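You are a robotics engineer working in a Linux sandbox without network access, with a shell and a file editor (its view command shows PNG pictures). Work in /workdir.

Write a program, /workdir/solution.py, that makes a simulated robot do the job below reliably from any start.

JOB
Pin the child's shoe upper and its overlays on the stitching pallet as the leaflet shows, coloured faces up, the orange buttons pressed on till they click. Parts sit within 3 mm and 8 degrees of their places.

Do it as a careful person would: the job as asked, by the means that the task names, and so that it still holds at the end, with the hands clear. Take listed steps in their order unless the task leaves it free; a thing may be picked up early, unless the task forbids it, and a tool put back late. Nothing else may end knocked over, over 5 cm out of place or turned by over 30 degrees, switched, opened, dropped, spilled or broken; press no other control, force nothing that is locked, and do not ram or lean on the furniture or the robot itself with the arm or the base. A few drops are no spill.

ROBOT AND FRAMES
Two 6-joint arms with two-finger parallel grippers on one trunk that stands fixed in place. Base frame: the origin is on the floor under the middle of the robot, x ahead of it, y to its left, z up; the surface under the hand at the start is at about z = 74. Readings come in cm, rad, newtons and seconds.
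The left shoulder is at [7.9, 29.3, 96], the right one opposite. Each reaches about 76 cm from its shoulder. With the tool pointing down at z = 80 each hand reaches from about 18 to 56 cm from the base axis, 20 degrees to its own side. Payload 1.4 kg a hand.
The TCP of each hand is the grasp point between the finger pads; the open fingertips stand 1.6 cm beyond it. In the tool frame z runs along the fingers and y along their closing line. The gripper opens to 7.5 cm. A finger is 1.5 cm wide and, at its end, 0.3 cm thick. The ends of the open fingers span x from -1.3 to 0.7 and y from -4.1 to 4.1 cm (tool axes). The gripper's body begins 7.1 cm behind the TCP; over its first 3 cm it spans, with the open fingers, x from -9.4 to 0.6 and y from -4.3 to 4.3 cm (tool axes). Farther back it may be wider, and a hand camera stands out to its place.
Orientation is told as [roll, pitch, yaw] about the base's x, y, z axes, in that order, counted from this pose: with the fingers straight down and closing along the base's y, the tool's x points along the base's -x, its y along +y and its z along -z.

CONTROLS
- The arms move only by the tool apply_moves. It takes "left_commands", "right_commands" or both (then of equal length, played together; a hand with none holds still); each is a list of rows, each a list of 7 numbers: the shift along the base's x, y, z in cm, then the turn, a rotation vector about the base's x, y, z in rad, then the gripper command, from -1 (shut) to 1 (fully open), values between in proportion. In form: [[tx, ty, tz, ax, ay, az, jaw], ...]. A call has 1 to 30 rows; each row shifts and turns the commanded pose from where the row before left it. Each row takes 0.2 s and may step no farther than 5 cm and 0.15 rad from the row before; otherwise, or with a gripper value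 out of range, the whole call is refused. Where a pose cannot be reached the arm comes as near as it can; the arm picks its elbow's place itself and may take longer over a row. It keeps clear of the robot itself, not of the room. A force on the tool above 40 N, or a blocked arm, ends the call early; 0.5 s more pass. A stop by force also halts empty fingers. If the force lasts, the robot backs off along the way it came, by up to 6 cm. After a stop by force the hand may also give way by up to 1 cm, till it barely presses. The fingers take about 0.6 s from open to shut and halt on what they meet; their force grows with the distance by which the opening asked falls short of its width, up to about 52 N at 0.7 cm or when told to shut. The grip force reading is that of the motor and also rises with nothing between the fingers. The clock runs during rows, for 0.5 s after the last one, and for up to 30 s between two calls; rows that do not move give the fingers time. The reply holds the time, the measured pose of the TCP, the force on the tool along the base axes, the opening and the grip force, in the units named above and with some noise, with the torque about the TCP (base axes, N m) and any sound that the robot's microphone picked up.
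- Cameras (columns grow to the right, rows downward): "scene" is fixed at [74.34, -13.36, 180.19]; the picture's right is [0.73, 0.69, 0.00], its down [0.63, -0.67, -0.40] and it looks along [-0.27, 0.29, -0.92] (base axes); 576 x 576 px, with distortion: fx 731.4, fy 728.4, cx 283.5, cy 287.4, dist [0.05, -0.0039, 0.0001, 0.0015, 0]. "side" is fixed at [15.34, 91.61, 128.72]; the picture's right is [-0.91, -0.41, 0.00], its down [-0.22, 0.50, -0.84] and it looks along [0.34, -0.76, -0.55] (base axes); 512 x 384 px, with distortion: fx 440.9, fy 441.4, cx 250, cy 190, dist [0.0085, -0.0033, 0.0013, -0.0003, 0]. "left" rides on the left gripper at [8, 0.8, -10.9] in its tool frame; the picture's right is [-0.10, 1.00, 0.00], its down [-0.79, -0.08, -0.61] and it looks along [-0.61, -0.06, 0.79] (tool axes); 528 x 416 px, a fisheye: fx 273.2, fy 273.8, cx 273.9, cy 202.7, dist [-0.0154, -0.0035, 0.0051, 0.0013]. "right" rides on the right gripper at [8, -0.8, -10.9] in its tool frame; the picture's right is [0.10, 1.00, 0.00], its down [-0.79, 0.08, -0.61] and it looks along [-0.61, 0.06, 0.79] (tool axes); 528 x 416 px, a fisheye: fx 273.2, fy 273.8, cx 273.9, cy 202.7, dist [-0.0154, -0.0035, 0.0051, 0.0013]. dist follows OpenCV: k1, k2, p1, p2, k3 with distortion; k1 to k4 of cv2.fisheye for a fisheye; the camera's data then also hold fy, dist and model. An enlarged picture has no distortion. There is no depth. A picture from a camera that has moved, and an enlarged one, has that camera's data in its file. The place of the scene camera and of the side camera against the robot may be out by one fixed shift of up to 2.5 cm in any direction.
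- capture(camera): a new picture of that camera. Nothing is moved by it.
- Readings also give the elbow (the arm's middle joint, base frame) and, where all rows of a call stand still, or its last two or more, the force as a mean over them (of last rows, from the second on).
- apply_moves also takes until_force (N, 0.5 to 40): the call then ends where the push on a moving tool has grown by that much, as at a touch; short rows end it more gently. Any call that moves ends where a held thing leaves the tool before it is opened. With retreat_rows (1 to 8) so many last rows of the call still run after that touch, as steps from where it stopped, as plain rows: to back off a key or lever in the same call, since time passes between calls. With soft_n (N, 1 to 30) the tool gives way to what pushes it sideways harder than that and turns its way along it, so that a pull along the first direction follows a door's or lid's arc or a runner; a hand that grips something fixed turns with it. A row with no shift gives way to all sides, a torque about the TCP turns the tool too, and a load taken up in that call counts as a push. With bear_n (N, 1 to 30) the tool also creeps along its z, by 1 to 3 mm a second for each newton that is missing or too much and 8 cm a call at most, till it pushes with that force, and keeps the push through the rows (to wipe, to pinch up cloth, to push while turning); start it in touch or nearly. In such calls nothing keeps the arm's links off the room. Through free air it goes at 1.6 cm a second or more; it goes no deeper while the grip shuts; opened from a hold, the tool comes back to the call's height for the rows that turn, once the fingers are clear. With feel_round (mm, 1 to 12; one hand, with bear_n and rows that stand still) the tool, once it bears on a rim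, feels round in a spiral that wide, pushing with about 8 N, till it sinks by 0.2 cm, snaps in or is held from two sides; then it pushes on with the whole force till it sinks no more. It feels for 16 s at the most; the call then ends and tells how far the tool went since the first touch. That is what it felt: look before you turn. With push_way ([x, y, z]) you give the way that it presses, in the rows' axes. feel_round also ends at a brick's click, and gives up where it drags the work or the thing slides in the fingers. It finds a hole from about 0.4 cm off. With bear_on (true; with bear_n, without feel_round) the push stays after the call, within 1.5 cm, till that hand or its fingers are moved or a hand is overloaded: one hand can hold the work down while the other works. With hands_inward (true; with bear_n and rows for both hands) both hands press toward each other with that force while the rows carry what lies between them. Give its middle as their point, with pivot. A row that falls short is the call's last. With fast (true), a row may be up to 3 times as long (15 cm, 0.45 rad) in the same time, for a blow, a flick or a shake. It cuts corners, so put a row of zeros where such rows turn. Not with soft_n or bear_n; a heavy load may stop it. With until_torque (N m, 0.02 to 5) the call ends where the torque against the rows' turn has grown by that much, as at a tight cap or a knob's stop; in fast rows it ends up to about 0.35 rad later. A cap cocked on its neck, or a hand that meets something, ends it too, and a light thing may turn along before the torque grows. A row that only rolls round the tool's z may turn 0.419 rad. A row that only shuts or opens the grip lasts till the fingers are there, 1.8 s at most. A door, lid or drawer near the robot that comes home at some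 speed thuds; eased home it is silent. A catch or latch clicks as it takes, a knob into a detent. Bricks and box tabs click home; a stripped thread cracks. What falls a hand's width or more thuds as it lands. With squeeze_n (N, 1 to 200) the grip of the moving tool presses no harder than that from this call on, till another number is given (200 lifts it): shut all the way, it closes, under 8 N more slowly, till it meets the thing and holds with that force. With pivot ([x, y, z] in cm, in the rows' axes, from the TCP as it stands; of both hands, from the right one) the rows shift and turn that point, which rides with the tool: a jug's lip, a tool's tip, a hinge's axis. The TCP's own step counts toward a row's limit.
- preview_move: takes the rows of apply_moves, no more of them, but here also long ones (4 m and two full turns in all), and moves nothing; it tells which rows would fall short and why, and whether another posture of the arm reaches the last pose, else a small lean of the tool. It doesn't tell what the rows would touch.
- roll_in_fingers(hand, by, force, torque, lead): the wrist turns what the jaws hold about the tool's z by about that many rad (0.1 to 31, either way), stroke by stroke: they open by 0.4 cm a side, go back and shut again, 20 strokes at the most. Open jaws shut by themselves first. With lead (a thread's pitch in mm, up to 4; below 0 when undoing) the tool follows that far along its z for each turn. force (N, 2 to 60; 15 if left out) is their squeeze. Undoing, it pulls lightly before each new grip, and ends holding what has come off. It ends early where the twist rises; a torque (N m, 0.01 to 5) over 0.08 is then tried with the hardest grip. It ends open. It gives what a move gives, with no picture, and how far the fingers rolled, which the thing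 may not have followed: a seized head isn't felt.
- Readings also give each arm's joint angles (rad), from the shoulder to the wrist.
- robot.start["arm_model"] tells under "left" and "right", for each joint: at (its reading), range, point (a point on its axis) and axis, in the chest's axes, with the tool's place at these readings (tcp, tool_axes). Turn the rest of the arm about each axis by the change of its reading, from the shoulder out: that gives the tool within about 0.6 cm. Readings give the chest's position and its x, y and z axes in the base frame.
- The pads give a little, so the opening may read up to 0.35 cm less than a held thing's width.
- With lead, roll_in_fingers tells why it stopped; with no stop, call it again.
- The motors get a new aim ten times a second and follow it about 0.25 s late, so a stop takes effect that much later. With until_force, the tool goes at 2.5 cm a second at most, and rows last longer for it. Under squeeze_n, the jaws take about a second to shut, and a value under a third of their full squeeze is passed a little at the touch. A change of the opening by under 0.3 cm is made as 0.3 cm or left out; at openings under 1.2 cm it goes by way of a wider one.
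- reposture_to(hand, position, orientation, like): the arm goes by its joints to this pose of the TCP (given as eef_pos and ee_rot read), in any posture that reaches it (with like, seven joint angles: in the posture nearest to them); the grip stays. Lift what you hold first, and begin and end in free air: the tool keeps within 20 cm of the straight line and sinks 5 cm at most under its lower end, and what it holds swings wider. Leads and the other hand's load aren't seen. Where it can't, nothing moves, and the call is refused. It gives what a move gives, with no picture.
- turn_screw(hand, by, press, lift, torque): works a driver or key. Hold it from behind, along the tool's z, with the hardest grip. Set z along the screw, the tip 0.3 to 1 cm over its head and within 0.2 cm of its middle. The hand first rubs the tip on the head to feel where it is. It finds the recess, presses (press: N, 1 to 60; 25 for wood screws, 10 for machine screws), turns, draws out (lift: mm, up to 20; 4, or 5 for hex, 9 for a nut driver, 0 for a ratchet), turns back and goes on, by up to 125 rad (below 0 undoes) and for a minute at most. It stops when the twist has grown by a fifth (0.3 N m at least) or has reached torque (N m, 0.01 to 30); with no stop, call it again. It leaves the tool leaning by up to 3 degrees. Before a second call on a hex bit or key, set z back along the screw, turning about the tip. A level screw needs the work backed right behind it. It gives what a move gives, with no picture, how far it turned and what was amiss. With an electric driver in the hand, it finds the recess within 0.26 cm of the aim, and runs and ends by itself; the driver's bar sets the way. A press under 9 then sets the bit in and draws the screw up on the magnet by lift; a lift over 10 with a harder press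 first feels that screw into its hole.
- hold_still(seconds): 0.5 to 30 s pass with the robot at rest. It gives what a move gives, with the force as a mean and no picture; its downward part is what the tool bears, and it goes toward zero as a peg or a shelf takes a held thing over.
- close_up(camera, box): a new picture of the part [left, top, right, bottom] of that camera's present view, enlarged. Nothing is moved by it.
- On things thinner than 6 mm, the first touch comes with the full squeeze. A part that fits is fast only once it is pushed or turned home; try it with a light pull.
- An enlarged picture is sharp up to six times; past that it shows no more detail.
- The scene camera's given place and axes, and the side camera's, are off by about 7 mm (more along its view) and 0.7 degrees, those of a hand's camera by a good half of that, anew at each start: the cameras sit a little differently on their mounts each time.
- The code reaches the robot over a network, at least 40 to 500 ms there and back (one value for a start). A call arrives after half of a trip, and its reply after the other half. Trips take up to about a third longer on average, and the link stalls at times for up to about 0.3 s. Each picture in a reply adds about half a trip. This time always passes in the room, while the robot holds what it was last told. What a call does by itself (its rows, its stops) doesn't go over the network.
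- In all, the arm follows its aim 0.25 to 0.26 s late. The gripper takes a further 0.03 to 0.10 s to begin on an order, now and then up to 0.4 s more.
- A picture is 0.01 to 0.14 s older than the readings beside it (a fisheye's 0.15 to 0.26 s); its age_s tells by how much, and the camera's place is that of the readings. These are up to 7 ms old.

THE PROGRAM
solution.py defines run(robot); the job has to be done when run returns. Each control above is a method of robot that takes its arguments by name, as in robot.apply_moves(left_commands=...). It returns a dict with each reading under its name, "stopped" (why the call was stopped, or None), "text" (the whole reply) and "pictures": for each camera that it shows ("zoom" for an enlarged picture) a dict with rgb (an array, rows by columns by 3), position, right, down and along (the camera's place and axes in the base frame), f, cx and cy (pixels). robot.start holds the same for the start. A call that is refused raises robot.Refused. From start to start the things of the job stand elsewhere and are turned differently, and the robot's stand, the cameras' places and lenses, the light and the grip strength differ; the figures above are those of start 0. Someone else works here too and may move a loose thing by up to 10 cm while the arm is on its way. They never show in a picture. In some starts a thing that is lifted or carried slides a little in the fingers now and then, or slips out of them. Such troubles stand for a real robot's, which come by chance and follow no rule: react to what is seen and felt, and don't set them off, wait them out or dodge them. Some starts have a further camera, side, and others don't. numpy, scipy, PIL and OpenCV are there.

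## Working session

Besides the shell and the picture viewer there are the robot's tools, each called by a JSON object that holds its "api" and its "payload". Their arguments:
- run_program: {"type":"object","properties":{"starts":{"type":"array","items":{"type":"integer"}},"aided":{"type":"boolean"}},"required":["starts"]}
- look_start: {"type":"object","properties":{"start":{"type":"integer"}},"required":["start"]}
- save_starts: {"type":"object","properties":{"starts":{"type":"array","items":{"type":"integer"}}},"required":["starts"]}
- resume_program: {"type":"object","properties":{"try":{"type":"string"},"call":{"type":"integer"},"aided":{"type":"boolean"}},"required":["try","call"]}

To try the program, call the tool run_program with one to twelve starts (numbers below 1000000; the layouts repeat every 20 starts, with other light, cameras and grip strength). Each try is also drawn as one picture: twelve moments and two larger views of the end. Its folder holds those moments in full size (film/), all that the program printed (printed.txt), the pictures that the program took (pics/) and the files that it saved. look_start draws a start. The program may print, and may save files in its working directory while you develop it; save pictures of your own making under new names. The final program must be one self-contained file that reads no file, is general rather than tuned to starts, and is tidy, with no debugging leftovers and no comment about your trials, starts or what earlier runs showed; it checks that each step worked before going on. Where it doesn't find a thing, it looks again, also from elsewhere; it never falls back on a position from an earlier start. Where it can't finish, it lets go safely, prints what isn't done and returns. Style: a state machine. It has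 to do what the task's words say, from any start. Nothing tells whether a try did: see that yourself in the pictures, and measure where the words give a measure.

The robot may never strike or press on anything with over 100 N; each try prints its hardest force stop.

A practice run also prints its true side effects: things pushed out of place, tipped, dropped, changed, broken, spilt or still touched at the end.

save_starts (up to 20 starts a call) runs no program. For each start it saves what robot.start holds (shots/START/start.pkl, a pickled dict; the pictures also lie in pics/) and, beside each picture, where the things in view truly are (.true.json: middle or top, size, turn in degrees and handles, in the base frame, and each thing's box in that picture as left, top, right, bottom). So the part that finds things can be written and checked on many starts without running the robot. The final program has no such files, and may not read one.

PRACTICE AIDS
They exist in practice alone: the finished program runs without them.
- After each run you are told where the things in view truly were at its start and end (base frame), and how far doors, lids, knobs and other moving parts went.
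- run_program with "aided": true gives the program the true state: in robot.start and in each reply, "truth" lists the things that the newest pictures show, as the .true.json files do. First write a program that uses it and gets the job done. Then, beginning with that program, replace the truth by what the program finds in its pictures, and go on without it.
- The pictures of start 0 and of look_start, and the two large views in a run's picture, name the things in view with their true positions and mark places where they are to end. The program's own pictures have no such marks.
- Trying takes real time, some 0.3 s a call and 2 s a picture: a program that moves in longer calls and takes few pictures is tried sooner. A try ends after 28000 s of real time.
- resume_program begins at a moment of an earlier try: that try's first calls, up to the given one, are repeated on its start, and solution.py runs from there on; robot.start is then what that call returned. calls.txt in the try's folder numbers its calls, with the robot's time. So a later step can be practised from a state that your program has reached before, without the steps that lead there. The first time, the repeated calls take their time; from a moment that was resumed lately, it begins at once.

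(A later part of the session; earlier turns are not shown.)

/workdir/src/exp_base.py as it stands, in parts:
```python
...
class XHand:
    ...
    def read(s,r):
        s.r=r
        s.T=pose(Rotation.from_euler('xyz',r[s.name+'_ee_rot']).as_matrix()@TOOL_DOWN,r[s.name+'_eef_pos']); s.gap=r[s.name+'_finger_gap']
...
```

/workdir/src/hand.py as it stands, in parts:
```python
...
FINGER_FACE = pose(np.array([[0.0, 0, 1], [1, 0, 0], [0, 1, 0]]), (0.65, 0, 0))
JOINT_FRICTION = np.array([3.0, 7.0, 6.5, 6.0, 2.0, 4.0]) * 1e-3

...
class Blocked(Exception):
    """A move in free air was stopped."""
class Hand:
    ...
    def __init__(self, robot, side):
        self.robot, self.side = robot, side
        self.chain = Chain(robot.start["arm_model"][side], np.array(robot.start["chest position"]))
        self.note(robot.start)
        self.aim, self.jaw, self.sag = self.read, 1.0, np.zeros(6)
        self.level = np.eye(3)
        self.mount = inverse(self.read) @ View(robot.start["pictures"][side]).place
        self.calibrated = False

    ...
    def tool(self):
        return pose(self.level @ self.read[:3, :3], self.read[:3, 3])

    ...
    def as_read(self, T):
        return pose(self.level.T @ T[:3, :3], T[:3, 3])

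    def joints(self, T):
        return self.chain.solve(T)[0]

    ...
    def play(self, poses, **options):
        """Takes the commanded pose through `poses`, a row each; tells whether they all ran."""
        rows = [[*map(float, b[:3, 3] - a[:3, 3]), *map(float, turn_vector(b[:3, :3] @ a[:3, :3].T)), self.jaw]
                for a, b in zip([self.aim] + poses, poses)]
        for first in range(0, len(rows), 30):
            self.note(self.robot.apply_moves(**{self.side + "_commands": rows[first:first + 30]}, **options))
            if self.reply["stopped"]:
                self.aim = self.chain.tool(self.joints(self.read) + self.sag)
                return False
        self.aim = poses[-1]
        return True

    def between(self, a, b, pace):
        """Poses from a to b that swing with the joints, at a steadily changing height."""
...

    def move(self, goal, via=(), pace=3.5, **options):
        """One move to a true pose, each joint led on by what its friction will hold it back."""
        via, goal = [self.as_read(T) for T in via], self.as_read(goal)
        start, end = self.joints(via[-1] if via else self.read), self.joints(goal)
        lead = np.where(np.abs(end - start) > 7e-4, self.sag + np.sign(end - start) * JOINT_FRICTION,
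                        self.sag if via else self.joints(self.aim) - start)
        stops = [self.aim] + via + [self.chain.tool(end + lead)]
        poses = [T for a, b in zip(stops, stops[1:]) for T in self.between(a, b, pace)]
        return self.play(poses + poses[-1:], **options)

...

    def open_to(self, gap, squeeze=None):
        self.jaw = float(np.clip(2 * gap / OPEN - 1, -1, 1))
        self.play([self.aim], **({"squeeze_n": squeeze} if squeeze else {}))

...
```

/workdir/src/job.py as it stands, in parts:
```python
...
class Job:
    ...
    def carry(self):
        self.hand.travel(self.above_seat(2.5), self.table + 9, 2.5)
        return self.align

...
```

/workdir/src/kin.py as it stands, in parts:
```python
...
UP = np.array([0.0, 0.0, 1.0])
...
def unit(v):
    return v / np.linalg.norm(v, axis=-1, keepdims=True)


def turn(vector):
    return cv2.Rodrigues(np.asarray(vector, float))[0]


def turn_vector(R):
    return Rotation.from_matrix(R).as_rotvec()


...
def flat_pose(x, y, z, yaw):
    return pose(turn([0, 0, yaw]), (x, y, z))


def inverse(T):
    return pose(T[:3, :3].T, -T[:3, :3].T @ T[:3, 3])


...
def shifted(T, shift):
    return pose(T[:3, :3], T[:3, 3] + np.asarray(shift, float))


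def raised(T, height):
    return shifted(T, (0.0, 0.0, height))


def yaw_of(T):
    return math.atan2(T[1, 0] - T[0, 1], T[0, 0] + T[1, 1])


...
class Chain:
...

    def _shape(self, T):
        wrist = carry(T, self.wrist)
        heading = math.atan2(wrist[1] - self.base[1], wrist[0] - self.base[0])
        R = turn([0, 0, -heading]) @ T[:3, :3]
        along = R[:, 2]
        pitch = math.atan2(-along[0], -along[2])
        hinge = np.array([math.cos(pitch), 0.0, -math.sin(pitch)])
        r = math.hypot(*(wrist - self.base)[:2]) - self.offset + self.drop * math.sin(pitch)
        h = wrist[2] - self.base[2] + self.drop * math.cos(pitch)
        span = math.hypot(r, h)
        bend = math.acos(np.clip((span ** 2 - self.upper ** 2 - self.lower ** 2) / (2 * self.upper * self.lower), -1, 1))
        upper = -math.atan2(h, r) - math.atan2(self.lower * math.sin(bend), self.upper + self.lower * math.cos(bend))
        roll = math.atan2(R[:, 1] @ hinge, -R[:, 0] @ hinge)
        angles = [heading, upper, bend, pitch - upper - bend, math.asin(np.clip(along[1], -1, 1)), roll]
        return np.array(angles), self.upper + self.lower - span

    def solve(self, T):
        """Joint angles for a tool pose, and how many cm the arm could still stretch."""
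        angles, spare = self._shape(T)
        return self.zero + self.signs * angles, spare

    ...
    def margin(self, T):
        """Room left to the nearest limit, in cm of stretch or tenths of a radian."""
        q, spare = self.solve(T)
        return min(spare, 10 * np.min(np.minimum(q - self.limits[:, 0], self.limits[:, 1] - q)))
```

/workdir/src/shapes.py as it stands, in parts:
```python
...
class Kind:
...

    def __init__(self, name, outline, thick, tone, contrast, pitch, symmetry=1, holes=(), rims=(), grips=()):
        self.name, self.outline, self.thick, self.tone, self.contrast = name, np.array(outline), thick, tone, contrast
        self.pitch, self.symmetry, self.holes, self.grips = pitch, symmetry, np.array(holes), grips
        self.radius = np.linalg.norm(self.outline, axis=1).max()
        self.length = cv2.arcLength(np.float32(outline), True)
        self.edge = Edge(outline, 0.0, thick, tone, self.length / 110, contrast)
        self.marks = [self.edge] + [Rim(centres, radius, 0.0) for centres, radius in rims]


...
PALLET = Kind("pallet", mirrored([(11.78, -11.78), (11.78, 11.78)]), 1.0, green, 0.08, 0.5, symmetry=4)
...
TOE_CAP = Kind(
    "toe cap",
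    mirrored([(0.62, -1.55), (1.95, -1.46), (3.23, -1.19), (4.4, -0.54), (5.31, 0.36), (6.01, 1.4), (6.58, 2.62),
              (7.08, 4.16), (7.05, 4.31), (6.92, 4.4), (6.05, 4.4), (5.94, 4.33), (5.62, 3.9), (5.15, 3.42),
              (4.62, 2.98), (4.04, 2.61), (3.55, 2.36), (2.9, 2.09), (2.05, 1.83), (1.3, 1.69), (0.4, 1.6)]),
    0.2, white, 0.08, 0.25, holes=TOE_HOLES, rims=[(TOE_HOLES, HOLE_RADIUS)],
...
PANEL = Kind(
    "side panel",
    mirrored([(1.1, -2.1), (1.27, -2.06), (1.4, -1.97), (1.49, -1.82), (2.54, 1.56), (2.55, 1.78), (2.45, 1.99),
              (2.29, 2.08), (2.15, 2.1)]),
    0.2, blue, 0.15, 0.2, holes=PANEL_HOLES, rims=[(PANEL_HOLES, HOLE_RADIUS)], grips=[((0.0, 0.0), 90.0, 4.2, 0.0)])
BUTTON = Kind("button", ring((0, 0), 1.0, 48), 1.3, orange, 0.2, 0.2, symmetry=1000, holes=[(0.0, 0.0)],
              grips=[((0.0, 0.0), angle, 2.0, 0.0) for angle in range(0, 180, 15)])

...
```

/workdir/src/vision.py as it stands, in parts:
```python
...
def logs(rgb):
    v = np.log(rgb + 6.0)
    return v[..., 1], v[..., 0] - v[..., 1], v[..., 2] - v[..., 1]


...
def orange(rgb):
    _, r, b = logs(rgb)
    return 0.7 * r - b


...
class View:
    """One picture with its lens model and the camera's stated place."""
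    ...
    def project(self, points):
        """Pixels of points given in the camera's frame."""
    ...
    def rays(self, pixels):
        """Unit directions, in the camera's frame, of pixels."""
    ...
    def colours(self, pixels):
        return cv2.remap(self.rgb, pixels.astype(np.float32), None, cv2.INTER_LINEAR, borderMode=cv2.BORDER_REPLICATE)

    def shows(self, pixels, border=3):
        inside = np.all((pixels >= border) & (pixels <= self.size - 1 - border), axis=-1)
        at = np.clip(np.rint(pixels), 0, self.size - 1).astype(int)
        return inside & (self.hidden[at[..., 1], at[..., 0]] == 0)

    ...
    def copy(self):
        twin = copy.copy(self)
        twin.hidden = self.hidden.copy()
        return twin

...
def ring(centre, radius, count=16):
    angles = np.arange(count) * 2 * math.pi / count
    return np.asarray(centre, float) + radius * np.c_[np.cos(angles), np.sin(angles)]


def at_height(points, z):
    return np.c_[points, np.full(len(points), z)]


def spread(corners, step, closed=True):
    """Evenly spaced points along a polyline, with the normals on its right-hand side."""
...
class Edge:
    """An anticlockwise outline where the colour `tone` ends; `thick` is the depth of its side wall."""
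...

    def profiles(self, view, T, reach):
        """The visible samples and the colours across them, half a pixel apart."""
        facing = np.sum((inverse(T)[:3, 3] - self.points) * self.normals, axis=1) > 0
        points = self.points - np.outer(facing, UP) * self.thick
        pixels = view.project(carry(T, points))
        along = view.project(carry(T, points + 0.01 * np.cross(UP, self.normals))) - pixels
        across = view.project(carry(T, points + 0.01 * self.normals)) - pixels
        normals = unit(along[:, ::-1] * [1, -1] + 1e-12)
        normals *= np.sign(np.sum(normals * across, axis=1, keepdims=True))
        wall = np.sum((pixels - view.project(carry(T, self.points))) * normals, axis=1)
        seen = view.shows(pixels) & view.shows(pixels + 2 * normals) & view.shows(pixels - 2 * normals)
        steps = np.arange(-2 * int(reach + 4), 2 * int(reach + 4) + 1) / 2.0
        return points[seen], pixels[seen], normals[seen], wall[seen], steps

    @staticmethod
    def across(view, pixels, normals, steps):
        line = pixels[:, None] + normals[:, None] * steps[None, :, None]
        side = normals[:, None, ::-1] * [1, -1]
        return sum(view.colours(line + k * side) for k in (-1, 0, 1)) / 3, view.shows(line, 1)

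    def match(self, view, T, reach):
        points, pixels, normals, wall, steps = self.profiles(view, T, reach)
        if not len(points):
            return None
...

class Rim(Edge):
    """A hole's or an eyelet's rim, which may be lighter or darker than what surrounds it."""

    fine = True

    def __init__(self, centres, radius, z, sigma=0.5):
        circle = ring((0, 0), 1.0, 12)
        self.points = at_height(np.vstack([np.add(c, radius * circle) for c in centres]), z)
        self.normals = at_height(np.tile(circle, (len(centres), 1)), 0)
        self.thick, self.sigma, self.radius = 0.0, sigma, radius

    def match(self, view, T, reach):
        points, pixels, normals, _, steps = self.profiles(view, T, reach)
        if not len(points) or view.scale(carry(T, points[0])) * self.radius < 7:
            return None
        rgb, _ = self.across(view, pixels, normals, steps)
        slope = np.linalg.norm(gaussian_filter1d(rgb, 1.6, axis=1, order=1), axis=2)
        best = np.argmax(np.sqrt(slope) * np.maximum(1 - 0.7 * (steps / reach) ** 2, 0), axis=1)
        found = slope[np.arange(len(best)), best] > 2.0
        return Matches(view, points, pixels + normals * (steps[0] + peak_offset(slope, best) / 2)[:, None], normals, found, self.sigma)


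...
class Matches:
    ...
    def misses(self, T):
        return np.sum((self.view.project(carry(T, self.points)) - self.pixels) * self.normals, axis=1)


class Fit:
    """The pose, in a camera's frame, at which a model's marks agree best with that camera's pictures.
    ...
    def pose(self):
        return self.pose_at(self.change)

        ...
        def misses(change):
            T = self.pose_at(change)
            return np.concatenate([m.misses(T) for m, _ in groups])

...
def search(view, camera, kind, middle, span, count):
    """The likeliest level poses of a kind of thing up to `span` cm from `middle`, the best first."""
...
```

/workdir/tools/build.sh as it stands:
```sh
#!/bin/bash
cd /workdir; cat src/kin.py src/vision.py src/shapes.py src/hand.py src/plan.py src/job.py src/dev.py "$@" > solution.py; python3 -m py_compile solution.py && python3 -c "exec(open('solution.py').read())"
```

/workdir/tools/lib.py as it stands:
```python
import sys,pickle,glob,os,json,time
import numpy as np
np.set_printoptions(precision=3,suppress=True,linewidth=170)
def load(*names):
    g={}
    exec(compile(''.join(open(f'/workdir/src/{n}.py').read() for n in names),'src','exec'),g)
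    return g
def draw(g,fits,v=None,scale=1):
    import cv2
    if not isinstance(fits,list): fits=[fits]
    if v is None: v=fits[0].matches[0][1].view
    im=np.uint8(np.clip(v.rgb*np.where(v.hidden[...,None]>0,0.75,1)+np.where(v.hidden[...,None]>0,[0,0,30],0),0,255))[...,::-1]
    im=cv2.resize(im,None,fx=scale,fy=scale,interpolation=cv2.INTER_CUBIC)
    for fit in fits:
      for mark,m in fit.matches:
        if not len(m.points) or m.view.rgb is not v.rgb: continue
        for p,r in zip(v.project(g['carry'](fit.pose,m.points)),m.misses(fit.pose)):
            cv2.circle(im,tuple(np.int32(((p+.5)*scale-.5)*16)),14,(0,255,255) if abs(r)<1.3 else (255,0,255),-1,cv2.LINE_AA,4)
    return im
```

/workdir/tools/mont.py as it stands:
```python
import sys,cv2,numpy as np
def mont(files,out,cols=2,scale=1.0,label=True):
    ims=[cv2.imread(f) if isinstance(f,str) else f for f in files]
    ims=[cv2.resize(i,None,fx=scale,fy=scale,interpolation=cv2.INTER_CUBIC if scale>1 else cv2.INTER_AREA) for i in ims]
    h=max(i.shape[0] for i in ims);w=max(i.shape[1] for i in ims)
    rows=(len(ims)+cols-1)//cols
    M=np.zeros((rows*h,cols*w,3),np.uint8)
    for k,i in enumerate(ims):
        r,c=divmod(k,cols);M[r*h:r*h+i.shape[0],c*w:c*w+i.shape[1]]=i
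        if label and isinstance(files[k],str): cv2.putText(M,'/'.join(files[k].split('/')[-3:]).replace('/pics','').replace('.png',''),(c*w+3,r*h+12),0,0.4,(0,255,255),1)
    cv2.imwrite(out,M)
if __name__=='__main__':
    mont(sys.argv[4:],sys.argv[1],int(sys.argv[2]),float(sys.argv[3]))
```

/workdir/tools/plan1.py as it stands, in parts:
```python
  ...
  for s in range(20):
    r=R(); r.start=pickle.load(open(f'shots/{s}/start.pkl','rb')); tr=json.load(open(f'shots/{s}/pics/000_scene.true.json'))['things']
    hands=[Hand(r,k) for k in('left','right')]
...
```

View /tmp/m.png

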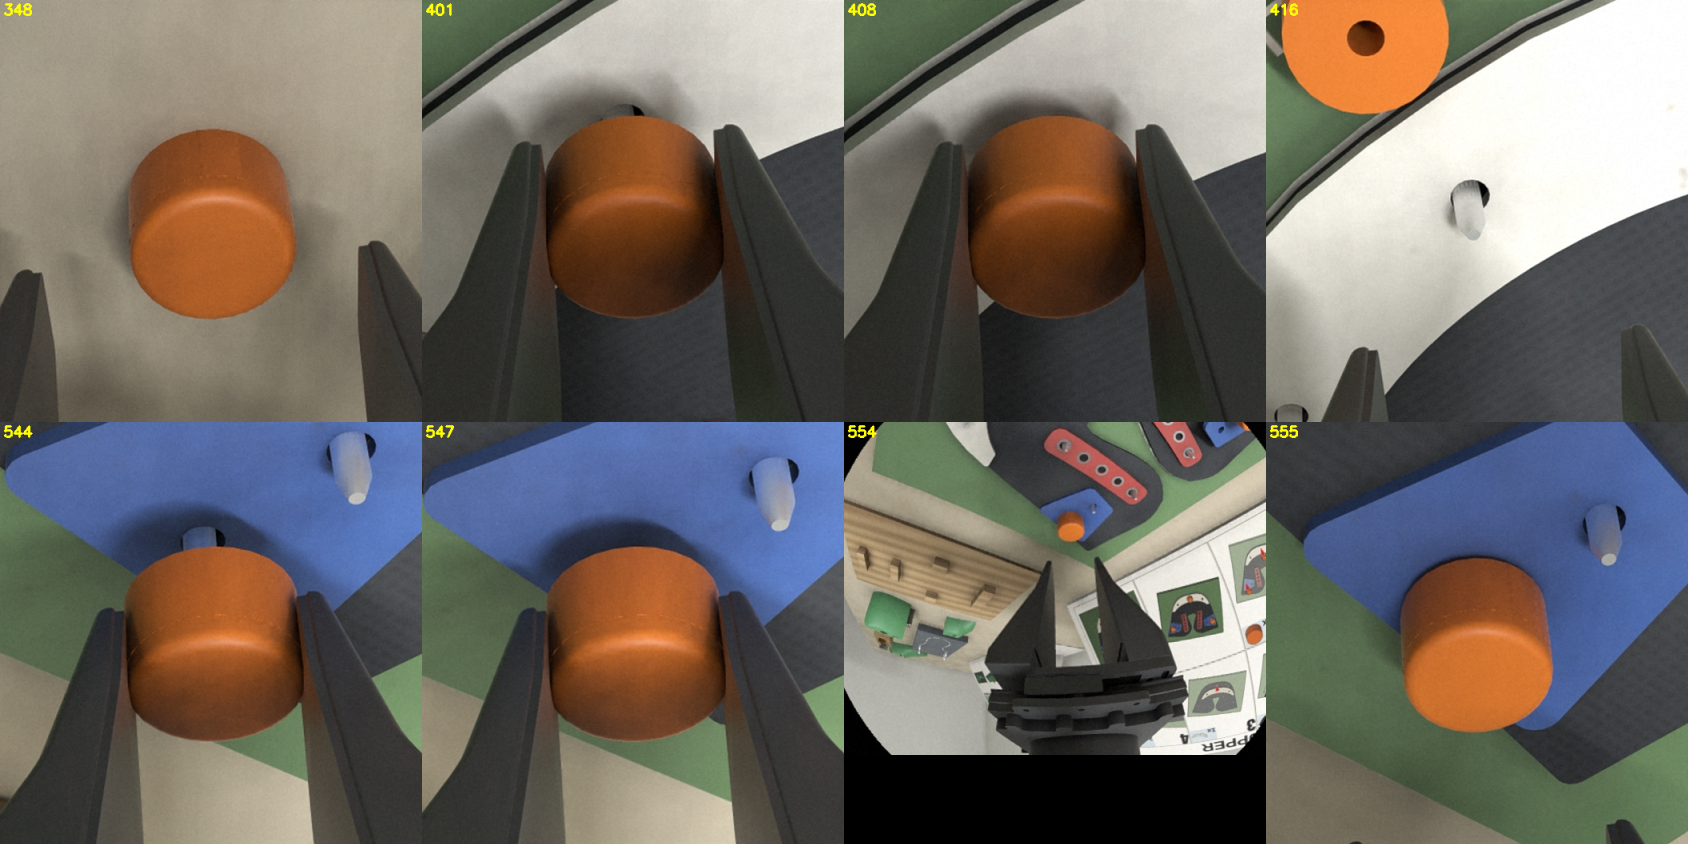

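```bash
cd /workdir && python3 - <<'E'
s=open('src/vision.py').read()
a=s.index("    def profiles(self");b=s.index("    @staticmethod\n    def across")
s=s[:a]+'''    def silhouette(self, eye):
        """Samples of the outline seen from `eye`: points, directions along and across it, and the top's edge."""
        facing = np.sum((eye - self.points) * self.normals, axis=1) > 0
        return self.points - np.outer(facing, UP) * self.thick, np.cross(UP, self.normals), self.normals, self.points

    def profiles(self, view, T, reach):
        """The visible samples, and the steps across them at which colours are compared."""
        points, along, across, top = self.silhouette(inverse(T)[:3, 3])
        pixels = view.project(carry(T, points))
        along, across, top = (view.project(carry(T, p)) - pixels for p in (points + 0.01 * along, points + 0.01 * across, top))
        normals = unit(along[:, ::-1] * [1, -1] + 1e-12)
        normals *= np.sign(np.sum(normals * across, axis=1, keepdims=True))
        seen = view.shows(pixels) & view.shows(pixels + 2 * normals) & view.shows(pixels - 2 * normals)
        steps = np.arange(-2 * int(reach + 4), 2 * int(reach + 4) + 1) / 2.0
        return points[seen], pixels[seen], normals[seen], -np.sum(top * normals, axis=1)[seen], steps

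'''+s[b:]
a=s.index("class Rim(Edge)")
s=s[:a]+'''class Drum(Edge):
    """The outline of a cylinder whose top edge is rounded off."""

    def __init__(self, radius, height, rounding, tone, contrast):
        super().__init__(ring((0, 0), radius, 64), 0.0, 0.0, tone, 2 * math.pi * radius / 64, contrast)
        self.radius, self.height, self.rounding = radius, height, rounding

    def silhouette(self, eye):
        out = self.normals
        sight = eye - self.radius * out + self.rounding * UP
        facing = np.sum(sight * out, axis=1)
        bulge = unit(out * abs(sight[0, 2]) + np.outer(np.maximum(-facing, 0), UP))
        top = (self.radius - self.rounding) * out + self.rounding * (bulge - UP)
        ends = np.where(((facing > 0) == (sight[0, 2] > 0))[:, None], self.radius * out - self.height * UP, top)
        half = math.acos(min(1.0, self.radius / np.linalg.norm(eye[:2])))
        sides = np.repeat([turn([0, 0, math.atan2(eye[1], eye[0]) + a])[:, 0] for a in (-half, half)], 10, 0)
        walls = self.radius * sides - np.outer(np.tile(np.linspace(self.rounding, self.height, 12)[1:-1], 2), UP)
        points = np.vstack([ends, walls])
        return points, np.vstack([np.cross(UP, out), np.tile(UP, (20, 1))]), np.vstack([out, sides]), points


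'''+s[a:]
open('src/vision.py','w').write(s)
E
cat > tools/btn1.py <<'E'
from lib import *
from mont import mont
g=load('kin','vision','shapes'); globals().update(g)
st,log=pickle.load(open('runs/007_start9/rec.pkl','rb'))
def view(i):
    while not log[i-1][2].get('pictures'): i-=1
    p=dict(list(log[i-1][2]['pictures'].values())[0]); p['rgb']=cv2.imdecode(p['rgb'],1); return View(p)
V=[view(i) for i in (348,422,498,503,555)]
def guess(v):
    m=orange(v.rgb)>0.9; ys,xs=np.nonzero(m); d=v.focal[0]*2/(np.percentile(xs,99.9)-np.percentile(xs,.1))
    c=carry(v.place,v.rays(np.array([xs.mean(),ys.mean()]))*d)
    return inverse(v.place)@pose(None,c+[0,0,.65])
for H,f in itertools.product((1.24,1.27,1.3,1.33),(0.1,0.15,0.2,0.25)):
    o=[];fs=[]
    for v in V:
        mk=[Drum(1.0,H,f,orange,.2)]
        F=Fit([v],mk,guess(v),[.5,.5,.5,.05,.05,.01],.3); fs.append(F)
        m=F.matches[0][1].misses(F.pose); W=v.place@F.pose
        o.append('%.2f z%.2f t%.1f'%(np.sqrt(np.mean(np.minimum(m**2,2))),W[2,3],np.degrees(W[:2,2]@unit(v.place[:2,2]))))
    print(H,f,' | '.join(o))
    if (H,f)==(1.3,.2): mont([draw(g,F) for F in fs],'/tmp/m.png',3)
E
python3 tools/btn1.py
```

```text
1.24 0.1 0.48 z75.75 t-3.1 | 0.50 z75.35 t-1.5 | 0.50 z75.45 t-2.5 | 0.49 z75.46 t-1.9 | 0.44 z77.56 t-2.3
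1.24 0.15 0.57 z75.85 t-3.8 | 0.53 z75.45 t-1.5 | 0.53 z75.53 t-3.1 | 0.44 z75.53 t-2.7 | 0.39 z77.63 t-3.6
1.24 0.2 0.68 z75.96 t-4.2 | 0.70 z75.57 t-1.9 | 0.63 z75.62 t-3.4 | 0.58 z75.61 t-3.4 | 0.59 z77.71 t-4.7
1.24 0.25 0.75 z76.07 t-4.9 | 0.78 z75.69 t-2.0 | 0.73 z75.71 t-3.7 | 0.69 z75.70 t-3.7 | 0.77 z77.81 t-5.3
1.27 0.1 0.46 z75.70 t-1.7 | 0.56 z75.31 t-2.0 | 0.44 z75.41 t-1.4 | 0.46 z75.41 t-1.1 | 0.57 z77.50 t-1.4
1.27 0.15 0.43 z75.79 t-2.8 | 0.46 z75.40 t-1.2 | 0.43 z75.49 t-1.9 | 0.37 z75.50 t-1.5 | 0.37 z77.60 t-2.1
1.27 0.2 0.56 z75.90 t-3.4 | 0.53 z75.50 t-1.1 | 0.47 z75.57 t-2.5 | 0.43 z75.57 t-2.2 | 0.38 z77.67 t-3.3
1.27 0.25 0.70 z76.00 t-4.1 | 0.67 z75.62 t-2.0 | 0.66 z75.66 t-2.9 | 0.58 z75.65 t-2.9 | 0.63 z77.75 t-4.4
1.3 0.1 0.53 z75.64 t-1.1 | 0.62 z75.24 t-1.2 | 0.56 z75.36 t-0.5 | 0.62 z75.37 t-0.2 | 0.66 z77.44 t-0.7
1.3 0.15 0.41 z75.74 t-1.3 | 0.52 z75.35 t-1.3 | 0.34 z75.44 t-0.9 | 0.45 z75.45 t-0.5 | 0.49 z77.54 t-1.2
1.3 0.2 0.42 z75.84 t-2.4 | 0.47 z75.44 t-0.8 | 0.39 z75.53 t-1.4 | 0.36 z75.54 t-1.1 | 0.32 z77.63 t-1.9
1.3 0.25 0.56 z75.94 t-3.1 | 0.58 z75.54 t-1.0 | 0.47 z75.61 t-2.1 | 0.45 z75.61 t-1.8 | 0.43 z77.70 t-3.1
1.33 0.1 0.63 z75.57 t-0.1 | 0.70 z75.15 t0.4 | 0.69 z75.31 t0.3 | 0.71 z75.32 t0.7 | 0.74 z77.38 t0.0
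1.33 0.15 0.48 z75.68 t-0.6 | 0.60 z75.27 t-0.3 | 0.46 z75.40 t0.1 | 0.57 z75.41 t0.4 | 0.64 z77.48 t-0.3
1.33 0.2 0.36 z75.78 t-1.0 | 0.50 z75.39 t-0.8 | 0.32 z75.48 t-0.4 | 0.42 z75.49 t-0.0 | 0.44 z77.58 t-0.8
1.33 0.25 0.42 z75.88 t-2.1 | 0.43 z75.49 t-0.7 | 0.35 z75.57 t-0.9 | 0.38 z75.57 t-0.7 | 0.31 z77.67 t-1.5
```

```bash
cd /workdir && cat > /tmp/a.py <<'E'
import json,numpy as np
for s in range(20):
    tr={}
    for cam in('scene','left','right','side'):
        for t in json.load(open(f'shots/{s}/pics/000_{cam}.true.json'))['things']: tr[(t['name'],tuple(t['centre']))]=t
    o=[]
    for b in tr.values():
        if b['name']!='clamp button': continue
        ds=[]
        for t in tr.values():
            if t is b or t['name'] in('mesh vamp','toe cap','eyestay','side panel'): continue
            a=np.radians(t['yaw']); d=np.array(b['centre'][:2])-t['centre'][:2]; d=np.array([[np.cos(a),np.sin(a)],[-np.sin(a),np.cos(a)]])@d
            ds.append((np.linalg.norm(np.maximum(abs(d)-np.array(t['size'][:2])/2,0))-1,t['name'][:9]))
        o.append('(%.0f,%.0f,t%d) %.1f %s'%(*b['centre'][:2],b['tilt'],*min(ds)))
    print(s,' | '.join(o))
print([t for t in tr.values() if 'rest' in t['name']])
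E
python3 /tmp/a.py
```

```text
0 (36,50,t0) 13.6 stitching | (34,1,t0) 2.7 overlay b | (32,7,t0) 3.8 clamp but
1 (38,2,t0) 2.9 stitching | (38,-5,t0) 3.4 stitching | (36,28,t0) 10.3 stitching
2 (44,32,t0) 3.0 stitching | (33,35,t0) 6.8 stitching | (35,-1,t0) 3.5 stitching
3 (41,42,t0) 13.8 stitching | (58,31,t0) 2.7 stitching | (35,7,t0) 5.3 stitching
4 (35,33,t0) 4.3 clamp but | (31,28,t0) 3.3 stitching | (30,9,t0) 2.7 stitching
5 (29,46,t0) 4.6 clamp but | (24,41,t0) 4.9 clamp but | (30,-7,t0) 7.6 last heel
6 (27,19,t0) 3.3 stitching | (25,-5,t0) 6.9 stitching | (59,8,t0) 2.5 stitching
7 (30,-12,t0) 4.2 clamp but | (32,4,t0) 5.4 stitching | (33,-18,t0) 3.3 overlay b
8 (58,43,t0) 2.4 clamp but | (32,34,t0) 3.6 stitching | (54,40,t0) 2.4 clamp but
9 (56,21,t0) 2.4 stitching | (27,22,t0) 5.7 stitching | (29,-5,t0) 2.7 stitching
10 (35,26,t0) 2.7 stitching | (33,37,t0) 8.3 clamp but | (33,-16,t0) 9.2 last heel
11 (39,39,t0) 7.7 vamp rest | (41,22,t0) 5.2 stitching | (38,11,t0) 3.8 overlay b
12 (31,14,t0) 5.2 clamp but | (32,21,t0) 3.3 clamp but | (37,18,t0) 3.2 stitching
13 (35,13,t0) 3.2 stitching | (35,3,t0) 3.9 stitching | (38,22,t0) 8.3 clamp but
14 (32,12,t0) 3.0 stitching | (26,5,t0) 7.1 clamp but | (27,30,t0) 10.9 stitching
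15 (32,-8,t0) 5.3 clamp but | (37,30,t0) 6.2 stitching | (33,-1,t0) 5.2 clamp but
16 (37,19,t0) 2.3 clamp but | (37,10,t0) 3.6 stitching | (38,24,t0) 2.5 clamp but
17 (38,11,t0) 3.7 stitching | (37,23,t0) 5.5 stitching | (69,-2,t0) 2.6 stitching
18 (32,43,t0) 5.5 clamp but | (29,50,t0) 5.1 clamp but | (29,1,t0) 7.4 stitching
19 (52,46,t0) 2.5 vamp rest | (34,10,t0) 7.2 stitching | (36,20,t0) 4.9 stitching
[{'name': 'vamp rest', 'centre': [41.7, 41.9, 74.8], 'size': [14.0, 13.0, 1.7], 'yaw': -87.0, 'tilt': 0, 'foot_top_z': [74.0, 75.7], 'box': [142, 253, 253, 334]}]
```

```bash
cd /workdir && python3 - <<'E'
s=open('src/kin.py').read()
a=s.index("    def _shape(self");b=s.index("    def solve(self")
s=s[:a]+'''    def _shape(self, T):
        x, y, z = np.moveaxis(T[..., :3, :3] @ self.wrist + T[..., :3, 3] - self.base, -1, 0)
        heading = np.arctan2(y, x)
        cos, sin = np.cos(heading)[..., None], np.sin(heading)[..., None]
        out, side, up = cos * T[..., 0, :3] + sin * T[..., 1, :3], cos * T[..., 1, :3] - sin * T[..., 0, :3], T[..., 2, :3]
        pitch = np.arctan2(-out[..., 2], -up[..., 2])
        hinge = np.cos(pitch)[..., None] * out - np.sin(pitch)[..., None] * up
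        r = np.hypot(x, y) - self.offset + self.drop * np.sin(pitch)
        h = z + self.drop * np.cos(pitch)
        span = np.hypot(r, h)
        bend = np.arccos(np.clip((span ** 2 - self.upper ** 2 - self.lower ** 2) / (2 * self.upper * self.lower), -1, 1))
        upper = -np.arctan2(h, r) - np.arctan2(self.lower * np.sin(bend), self.upper + self.lower * np.cos(bend))
        angles = [heading, upper, bend, pitch - upper - bend, np.arcsin(np.clip(side[..., 2], -1, 1)),
                  np.arctan2(hinge[..., 1], -hinge[..., 0])]
        return np.stack(angles, -1), self.upper + self.lower - span

'''+s[b:]
s=s.replace("return min(spare, 10 * np.min(np.minimum(q - self.limits[:, 0], self.limits[:, 1] - q)))","return np.minimum(spare, 10 * np.min(np.minimum(q - self.limits[:, 0], self.limits[:, 1] - q), axis=-1))")
s=s.replace("    return pose(T[:3, :3], T[:3, 3] + np.asarray(shift, float))","    return pose(p=shift) @ T")
s=s.replace("def yaw_of(T):",'''def turned_about(T, point, vector):
    R = turn(vector)
    return pose(R, point - R @ point) @ T


def apart(a, b):
    return np.linalg.norm((a - b)[:2, 3])


def yaw_of(T):''')
open('src/kin.py','w').write(s)

s=open('src/hand.py').read()
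s=s.replace("JOINT_FRICTION = np.array([3.0, 7.0, 6.5, 6.0, 2.0, 4.0]) * 1e-3","RUN_UP = np.array([0.012, 0.032, 0.02, -0.045, 0.012, 0.014])")
s=s.replace("self.aim, self.jaw, self.sag = self.read, 1.0, np.zeros(6)","self.aim, self.jaw, self.lead = self.read, 1.0, np.zeros(6)")
s=s.replace("""        return pose(self.level.T @ T[:3, :3], T[:3, 3])""","""        T = T.copy()
        T[..., :3, :3] = self.level.T @ T[..., :3, :3]
        return T""")
s=s.replace("self.aim = self.chain.tool(self.joints(self.read) + self.sag)\n","self.aim = self.read\n")
a=s.index("    def move(self");b=s.index("    def open_to")
s=s[:a]+'''    def led(self, goal):
        """The joint angles to ask for so that the tool, coming down, stops at a true pose."""
        return self.joints(self.as_read(goal)) + self.lead

    def through(self, stops, pace):
        return [T for a, b in zip([self.aim] + stops, stops) for T in self.between(a, b, pace)]

    def go(self, goal, via=(), pace=3.5):
        """A move through free air. It ends with the same short run-up every time, so that each joint
        stops on the same side of its friction and of its play, and notes how far the joints then trail."""
        again = np.linalg.norm((goal - self.tool)[:3, 3]) < 1.0
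        end = self.led(goal)
        run_up = [self.chain.tool(end - self.chain.signs * RUN_UP * k / 3) for k in (3, 3, 2, 1, 0, 0)]
        if not self.play(self.through([self.as_read(T) for T in via] + run_up[:1], pace) + run_up[1:]):
            raise Blocked(self.reply["stopped"])
        lag = end - self.joints(self.read)
        self.lead = (self.lead + lag) / 2 if again and np.abs(lag - self.lead).max() < 0.004 else lag

    def sink(self, goal, pace=0.3):
        """Goes on down from where `go` ended, into touch if need be."""
        poses = self.through([self.chain.tool(self.led(goal))], pace)
        return self.play(poses + poses[-1:])

    def rise(self, height, pace=1.0):
        poses = self.through([raised(self.read, height)], pace)
        if not self.play(poses + poses[-1:]):
            raise Blocked(self.reply["stopped"])

    def travel(self, goal, height, pace=3.5):
        """Up to `height`, across, and down to the goal."""
        here = self.tool
        far = apart(goal, here) > 2 or np.linalg.norm(turn_vector(goal[:3, :3] @ here[:3, :3].T)) > 0.3
        self.go(goal, [self.eased(raised(T, height - T[2, 3]), most=0.3) for T in (here, goal) if far and T[2, 3] < height - 0.5], pace)

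    def eased(self, T, point=None, most=0.08):
        """The pose, leant outwards about a point by no more than `most` radians if the arm falls short of it."""
        point = T[:3, 3] if point is None else point
        axis = unit(np.cross(point - self.chain.base, UP))
        options = [turned_about(T, point, axis * angle) for angle in np.arange(0, most + 0.001, 0.005)]
        room = self.room(np.array(options))
        return options[np.argmax(np.minimum(room, 0.35))]

'''+s[b:]
open('src/hand.py','w').write(s)

s=open('src/shapes.py').read()
s=s.replace('''holes=(), rims=(), grips=()):''','''holes=(), rims=(), grips=(), edge=None):''')
s=s.replace("self.edge = Edge(outline","self.edge = edge or Edge(outline")
s=s.replace("for angle in range(0, 180, 15)])","for angle in range(0, 180, 15)], edge=Drum(1.0, 1.3, 0.18, orange, 0.2))")
open('src/shapes.py','w').write(s)

s=open('src/vision.py').read()
s+='''

class BareTable:
    """A map of how much empty table top there is round each point, from a picture of the whole bench."""

    PITCH, CORNER, SHAPE = 0.25, np.array([18.0, -36.0]), (192, 360)

    def __init__(self, view, camera, height, known):
        """`known` are points (x, y) most of which lie on the bare top."""
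        grid = self.CORNER + self.PITCH * np.dstack(np.indices(self.SHAPE))
        pixels = view.project(carry(inverse(camera), np.dstack([grid, np.full(self.SHAPE, height)])))
        g, r, b = logs(cv2.GaussianBlur(view.colours(pixels), (0, 0), 1.0))
        at = self.cells(known)
        g, r, b = (c - np.median(c[at]) for c in (g, r, b))
        plain = np.hypot(*np.gradient(g)) < 0.05
        like = (np.abs(r) < 0.06) & (np.abs(b + 0.5 * r) < 0.06) & (g > -0.8) & plain & view.shows(pixels)
        labels = cv2.connectedComponents(cv2.morphologyEx(np.uint8(like), cv2.MORPH_OPEN, np.ones((3, 3))), connectivity=4)[1]
        bare = np.isin(labels, np.flatnonzero(np.bincount(labels[at]) > 4)) & like
        self.room = cv2.distanceTransform(np.pad(np.uint8(bare), 1), cv2.DIST_L2, 5)[1:-1, 1:-1] * self.PITCH

    def cells(self, points):
        index = np.clip(np.rint((points[..., :2] - self.CORNER) / self.PITCH), 0, np.array(self.SHAPE) - 1).astype(int)
        return index[..., 0], index[..., 1]

    def spots(self, kind, height):
        """Level poses at which a thing fits, each with the width of its narrowest margin."""
        outline = at_height(spread(kind.outline, 0.6)[0], 0)
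        middle = outline.mean(axis=0)
        centres = self.CORNER + self.PITCH * np.argwhere(self.room[::2, ::2] > 1.5) * 2
        spots = []
        for yaw in np.arange(0, 2 * math.pi, math.pi / 18)[:max(1, 36 // kind.symmetry)]:
            T = flat_pose(0, 0, height, yaw) @ pose(p=-middle)
            shape = carry(T, np.vstack([outline, kind.inside]))[:, :2]
            margin = np.minimum(self.room[self.cells(centres[:, None] + shape)].min(axis=1), 2.0)
            while len(margin) and margin.max() > 0.2:
                k = np.argmax(margin)
                spots.append((shifted(T, (*centres[k], 0)), margin[k]))
                margin[np.linalg.norm(centres - centres[k], axis=1) < 3.0] = 0
        return spots
'''
open('src/vision.py','w').write(s)
s=open('src/shapes.py').read()
s=s.replace("        self.edge = edge or","""        grid = np.reshape(np.mgrid[-12:12:1.2, -12:12:1.2], (2, -1)).T
        self.inside = at_height([p for p in grid if cv2.pointPolygonTest(np.float32(outline), tuple(p), False) > 0], 0)
        self.edge = edge or""")
open('src/shapes.py','w').write(s)
E
cat > tools/bare1.py <<'E'
from plan1 import *
from mont import mont
ims=[]
for s in map(int,sys.argv[1:]):
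    st=pickle.load(open(f'shots/{s}/start.pkl','rb')); v=View(st['pictures']['scene'])
    T=search(v,v.place,PALLET,(46,10,75),(26,48),1)[0]
    t0=time.time()
    B=BareTable(v,v.place,74,carry(T,at_height(spread(PALLET.outline*1.13,1.0)[0],0)))
    sp=B.spots(TOE_CAP,74.2); print(s,len(sp),len(B.spots(PANEL,74.2)),'%.1f'%(time.time()-t0),end='; ')
    grid=B.CORNER+B.PITCH*np.dstack(np.indices(B.SHAPE))
    im=v.colours(v.project(carry(inverse(v.place),np.dstack([grid,np.full(B.SHAPE,74.)]))))
    im[B.room>0]*=[.6,.8,1.6]
    im=np.uint8(np.clip(im,0,255))[::-1,::-1,::-1].copy(); cv2.putText(im,str(s),(5,20),0,.7,(0,255,255),2); ims.append(im)
mont(ims,'/tmp/m.png',5)
E
python3 tools/bare1.py $(seq 0 19)
```

```text
0 167 1391 1.2; 1 88 935 0.5; 2 369 1633 1.7; 3 369 1765 0.9; 4 433 1793 1.7; 5 289 1870 1.2; 6 1139 2601 1.8; 7 173 975 0.6; 8 481 1496 0.7; 9 564 1757 1.0; 10 276 1495 0.8; 11 195 978 0.3; 12 426 1700 1.5; 13 144 954 0.5; 14 668 2521 1.5; 15 363 1195 0.5; 16 255 1315 0.7; 17 119 800 0.4; 18 335 1730 0.9; 19 636 1436 0.8; 
```

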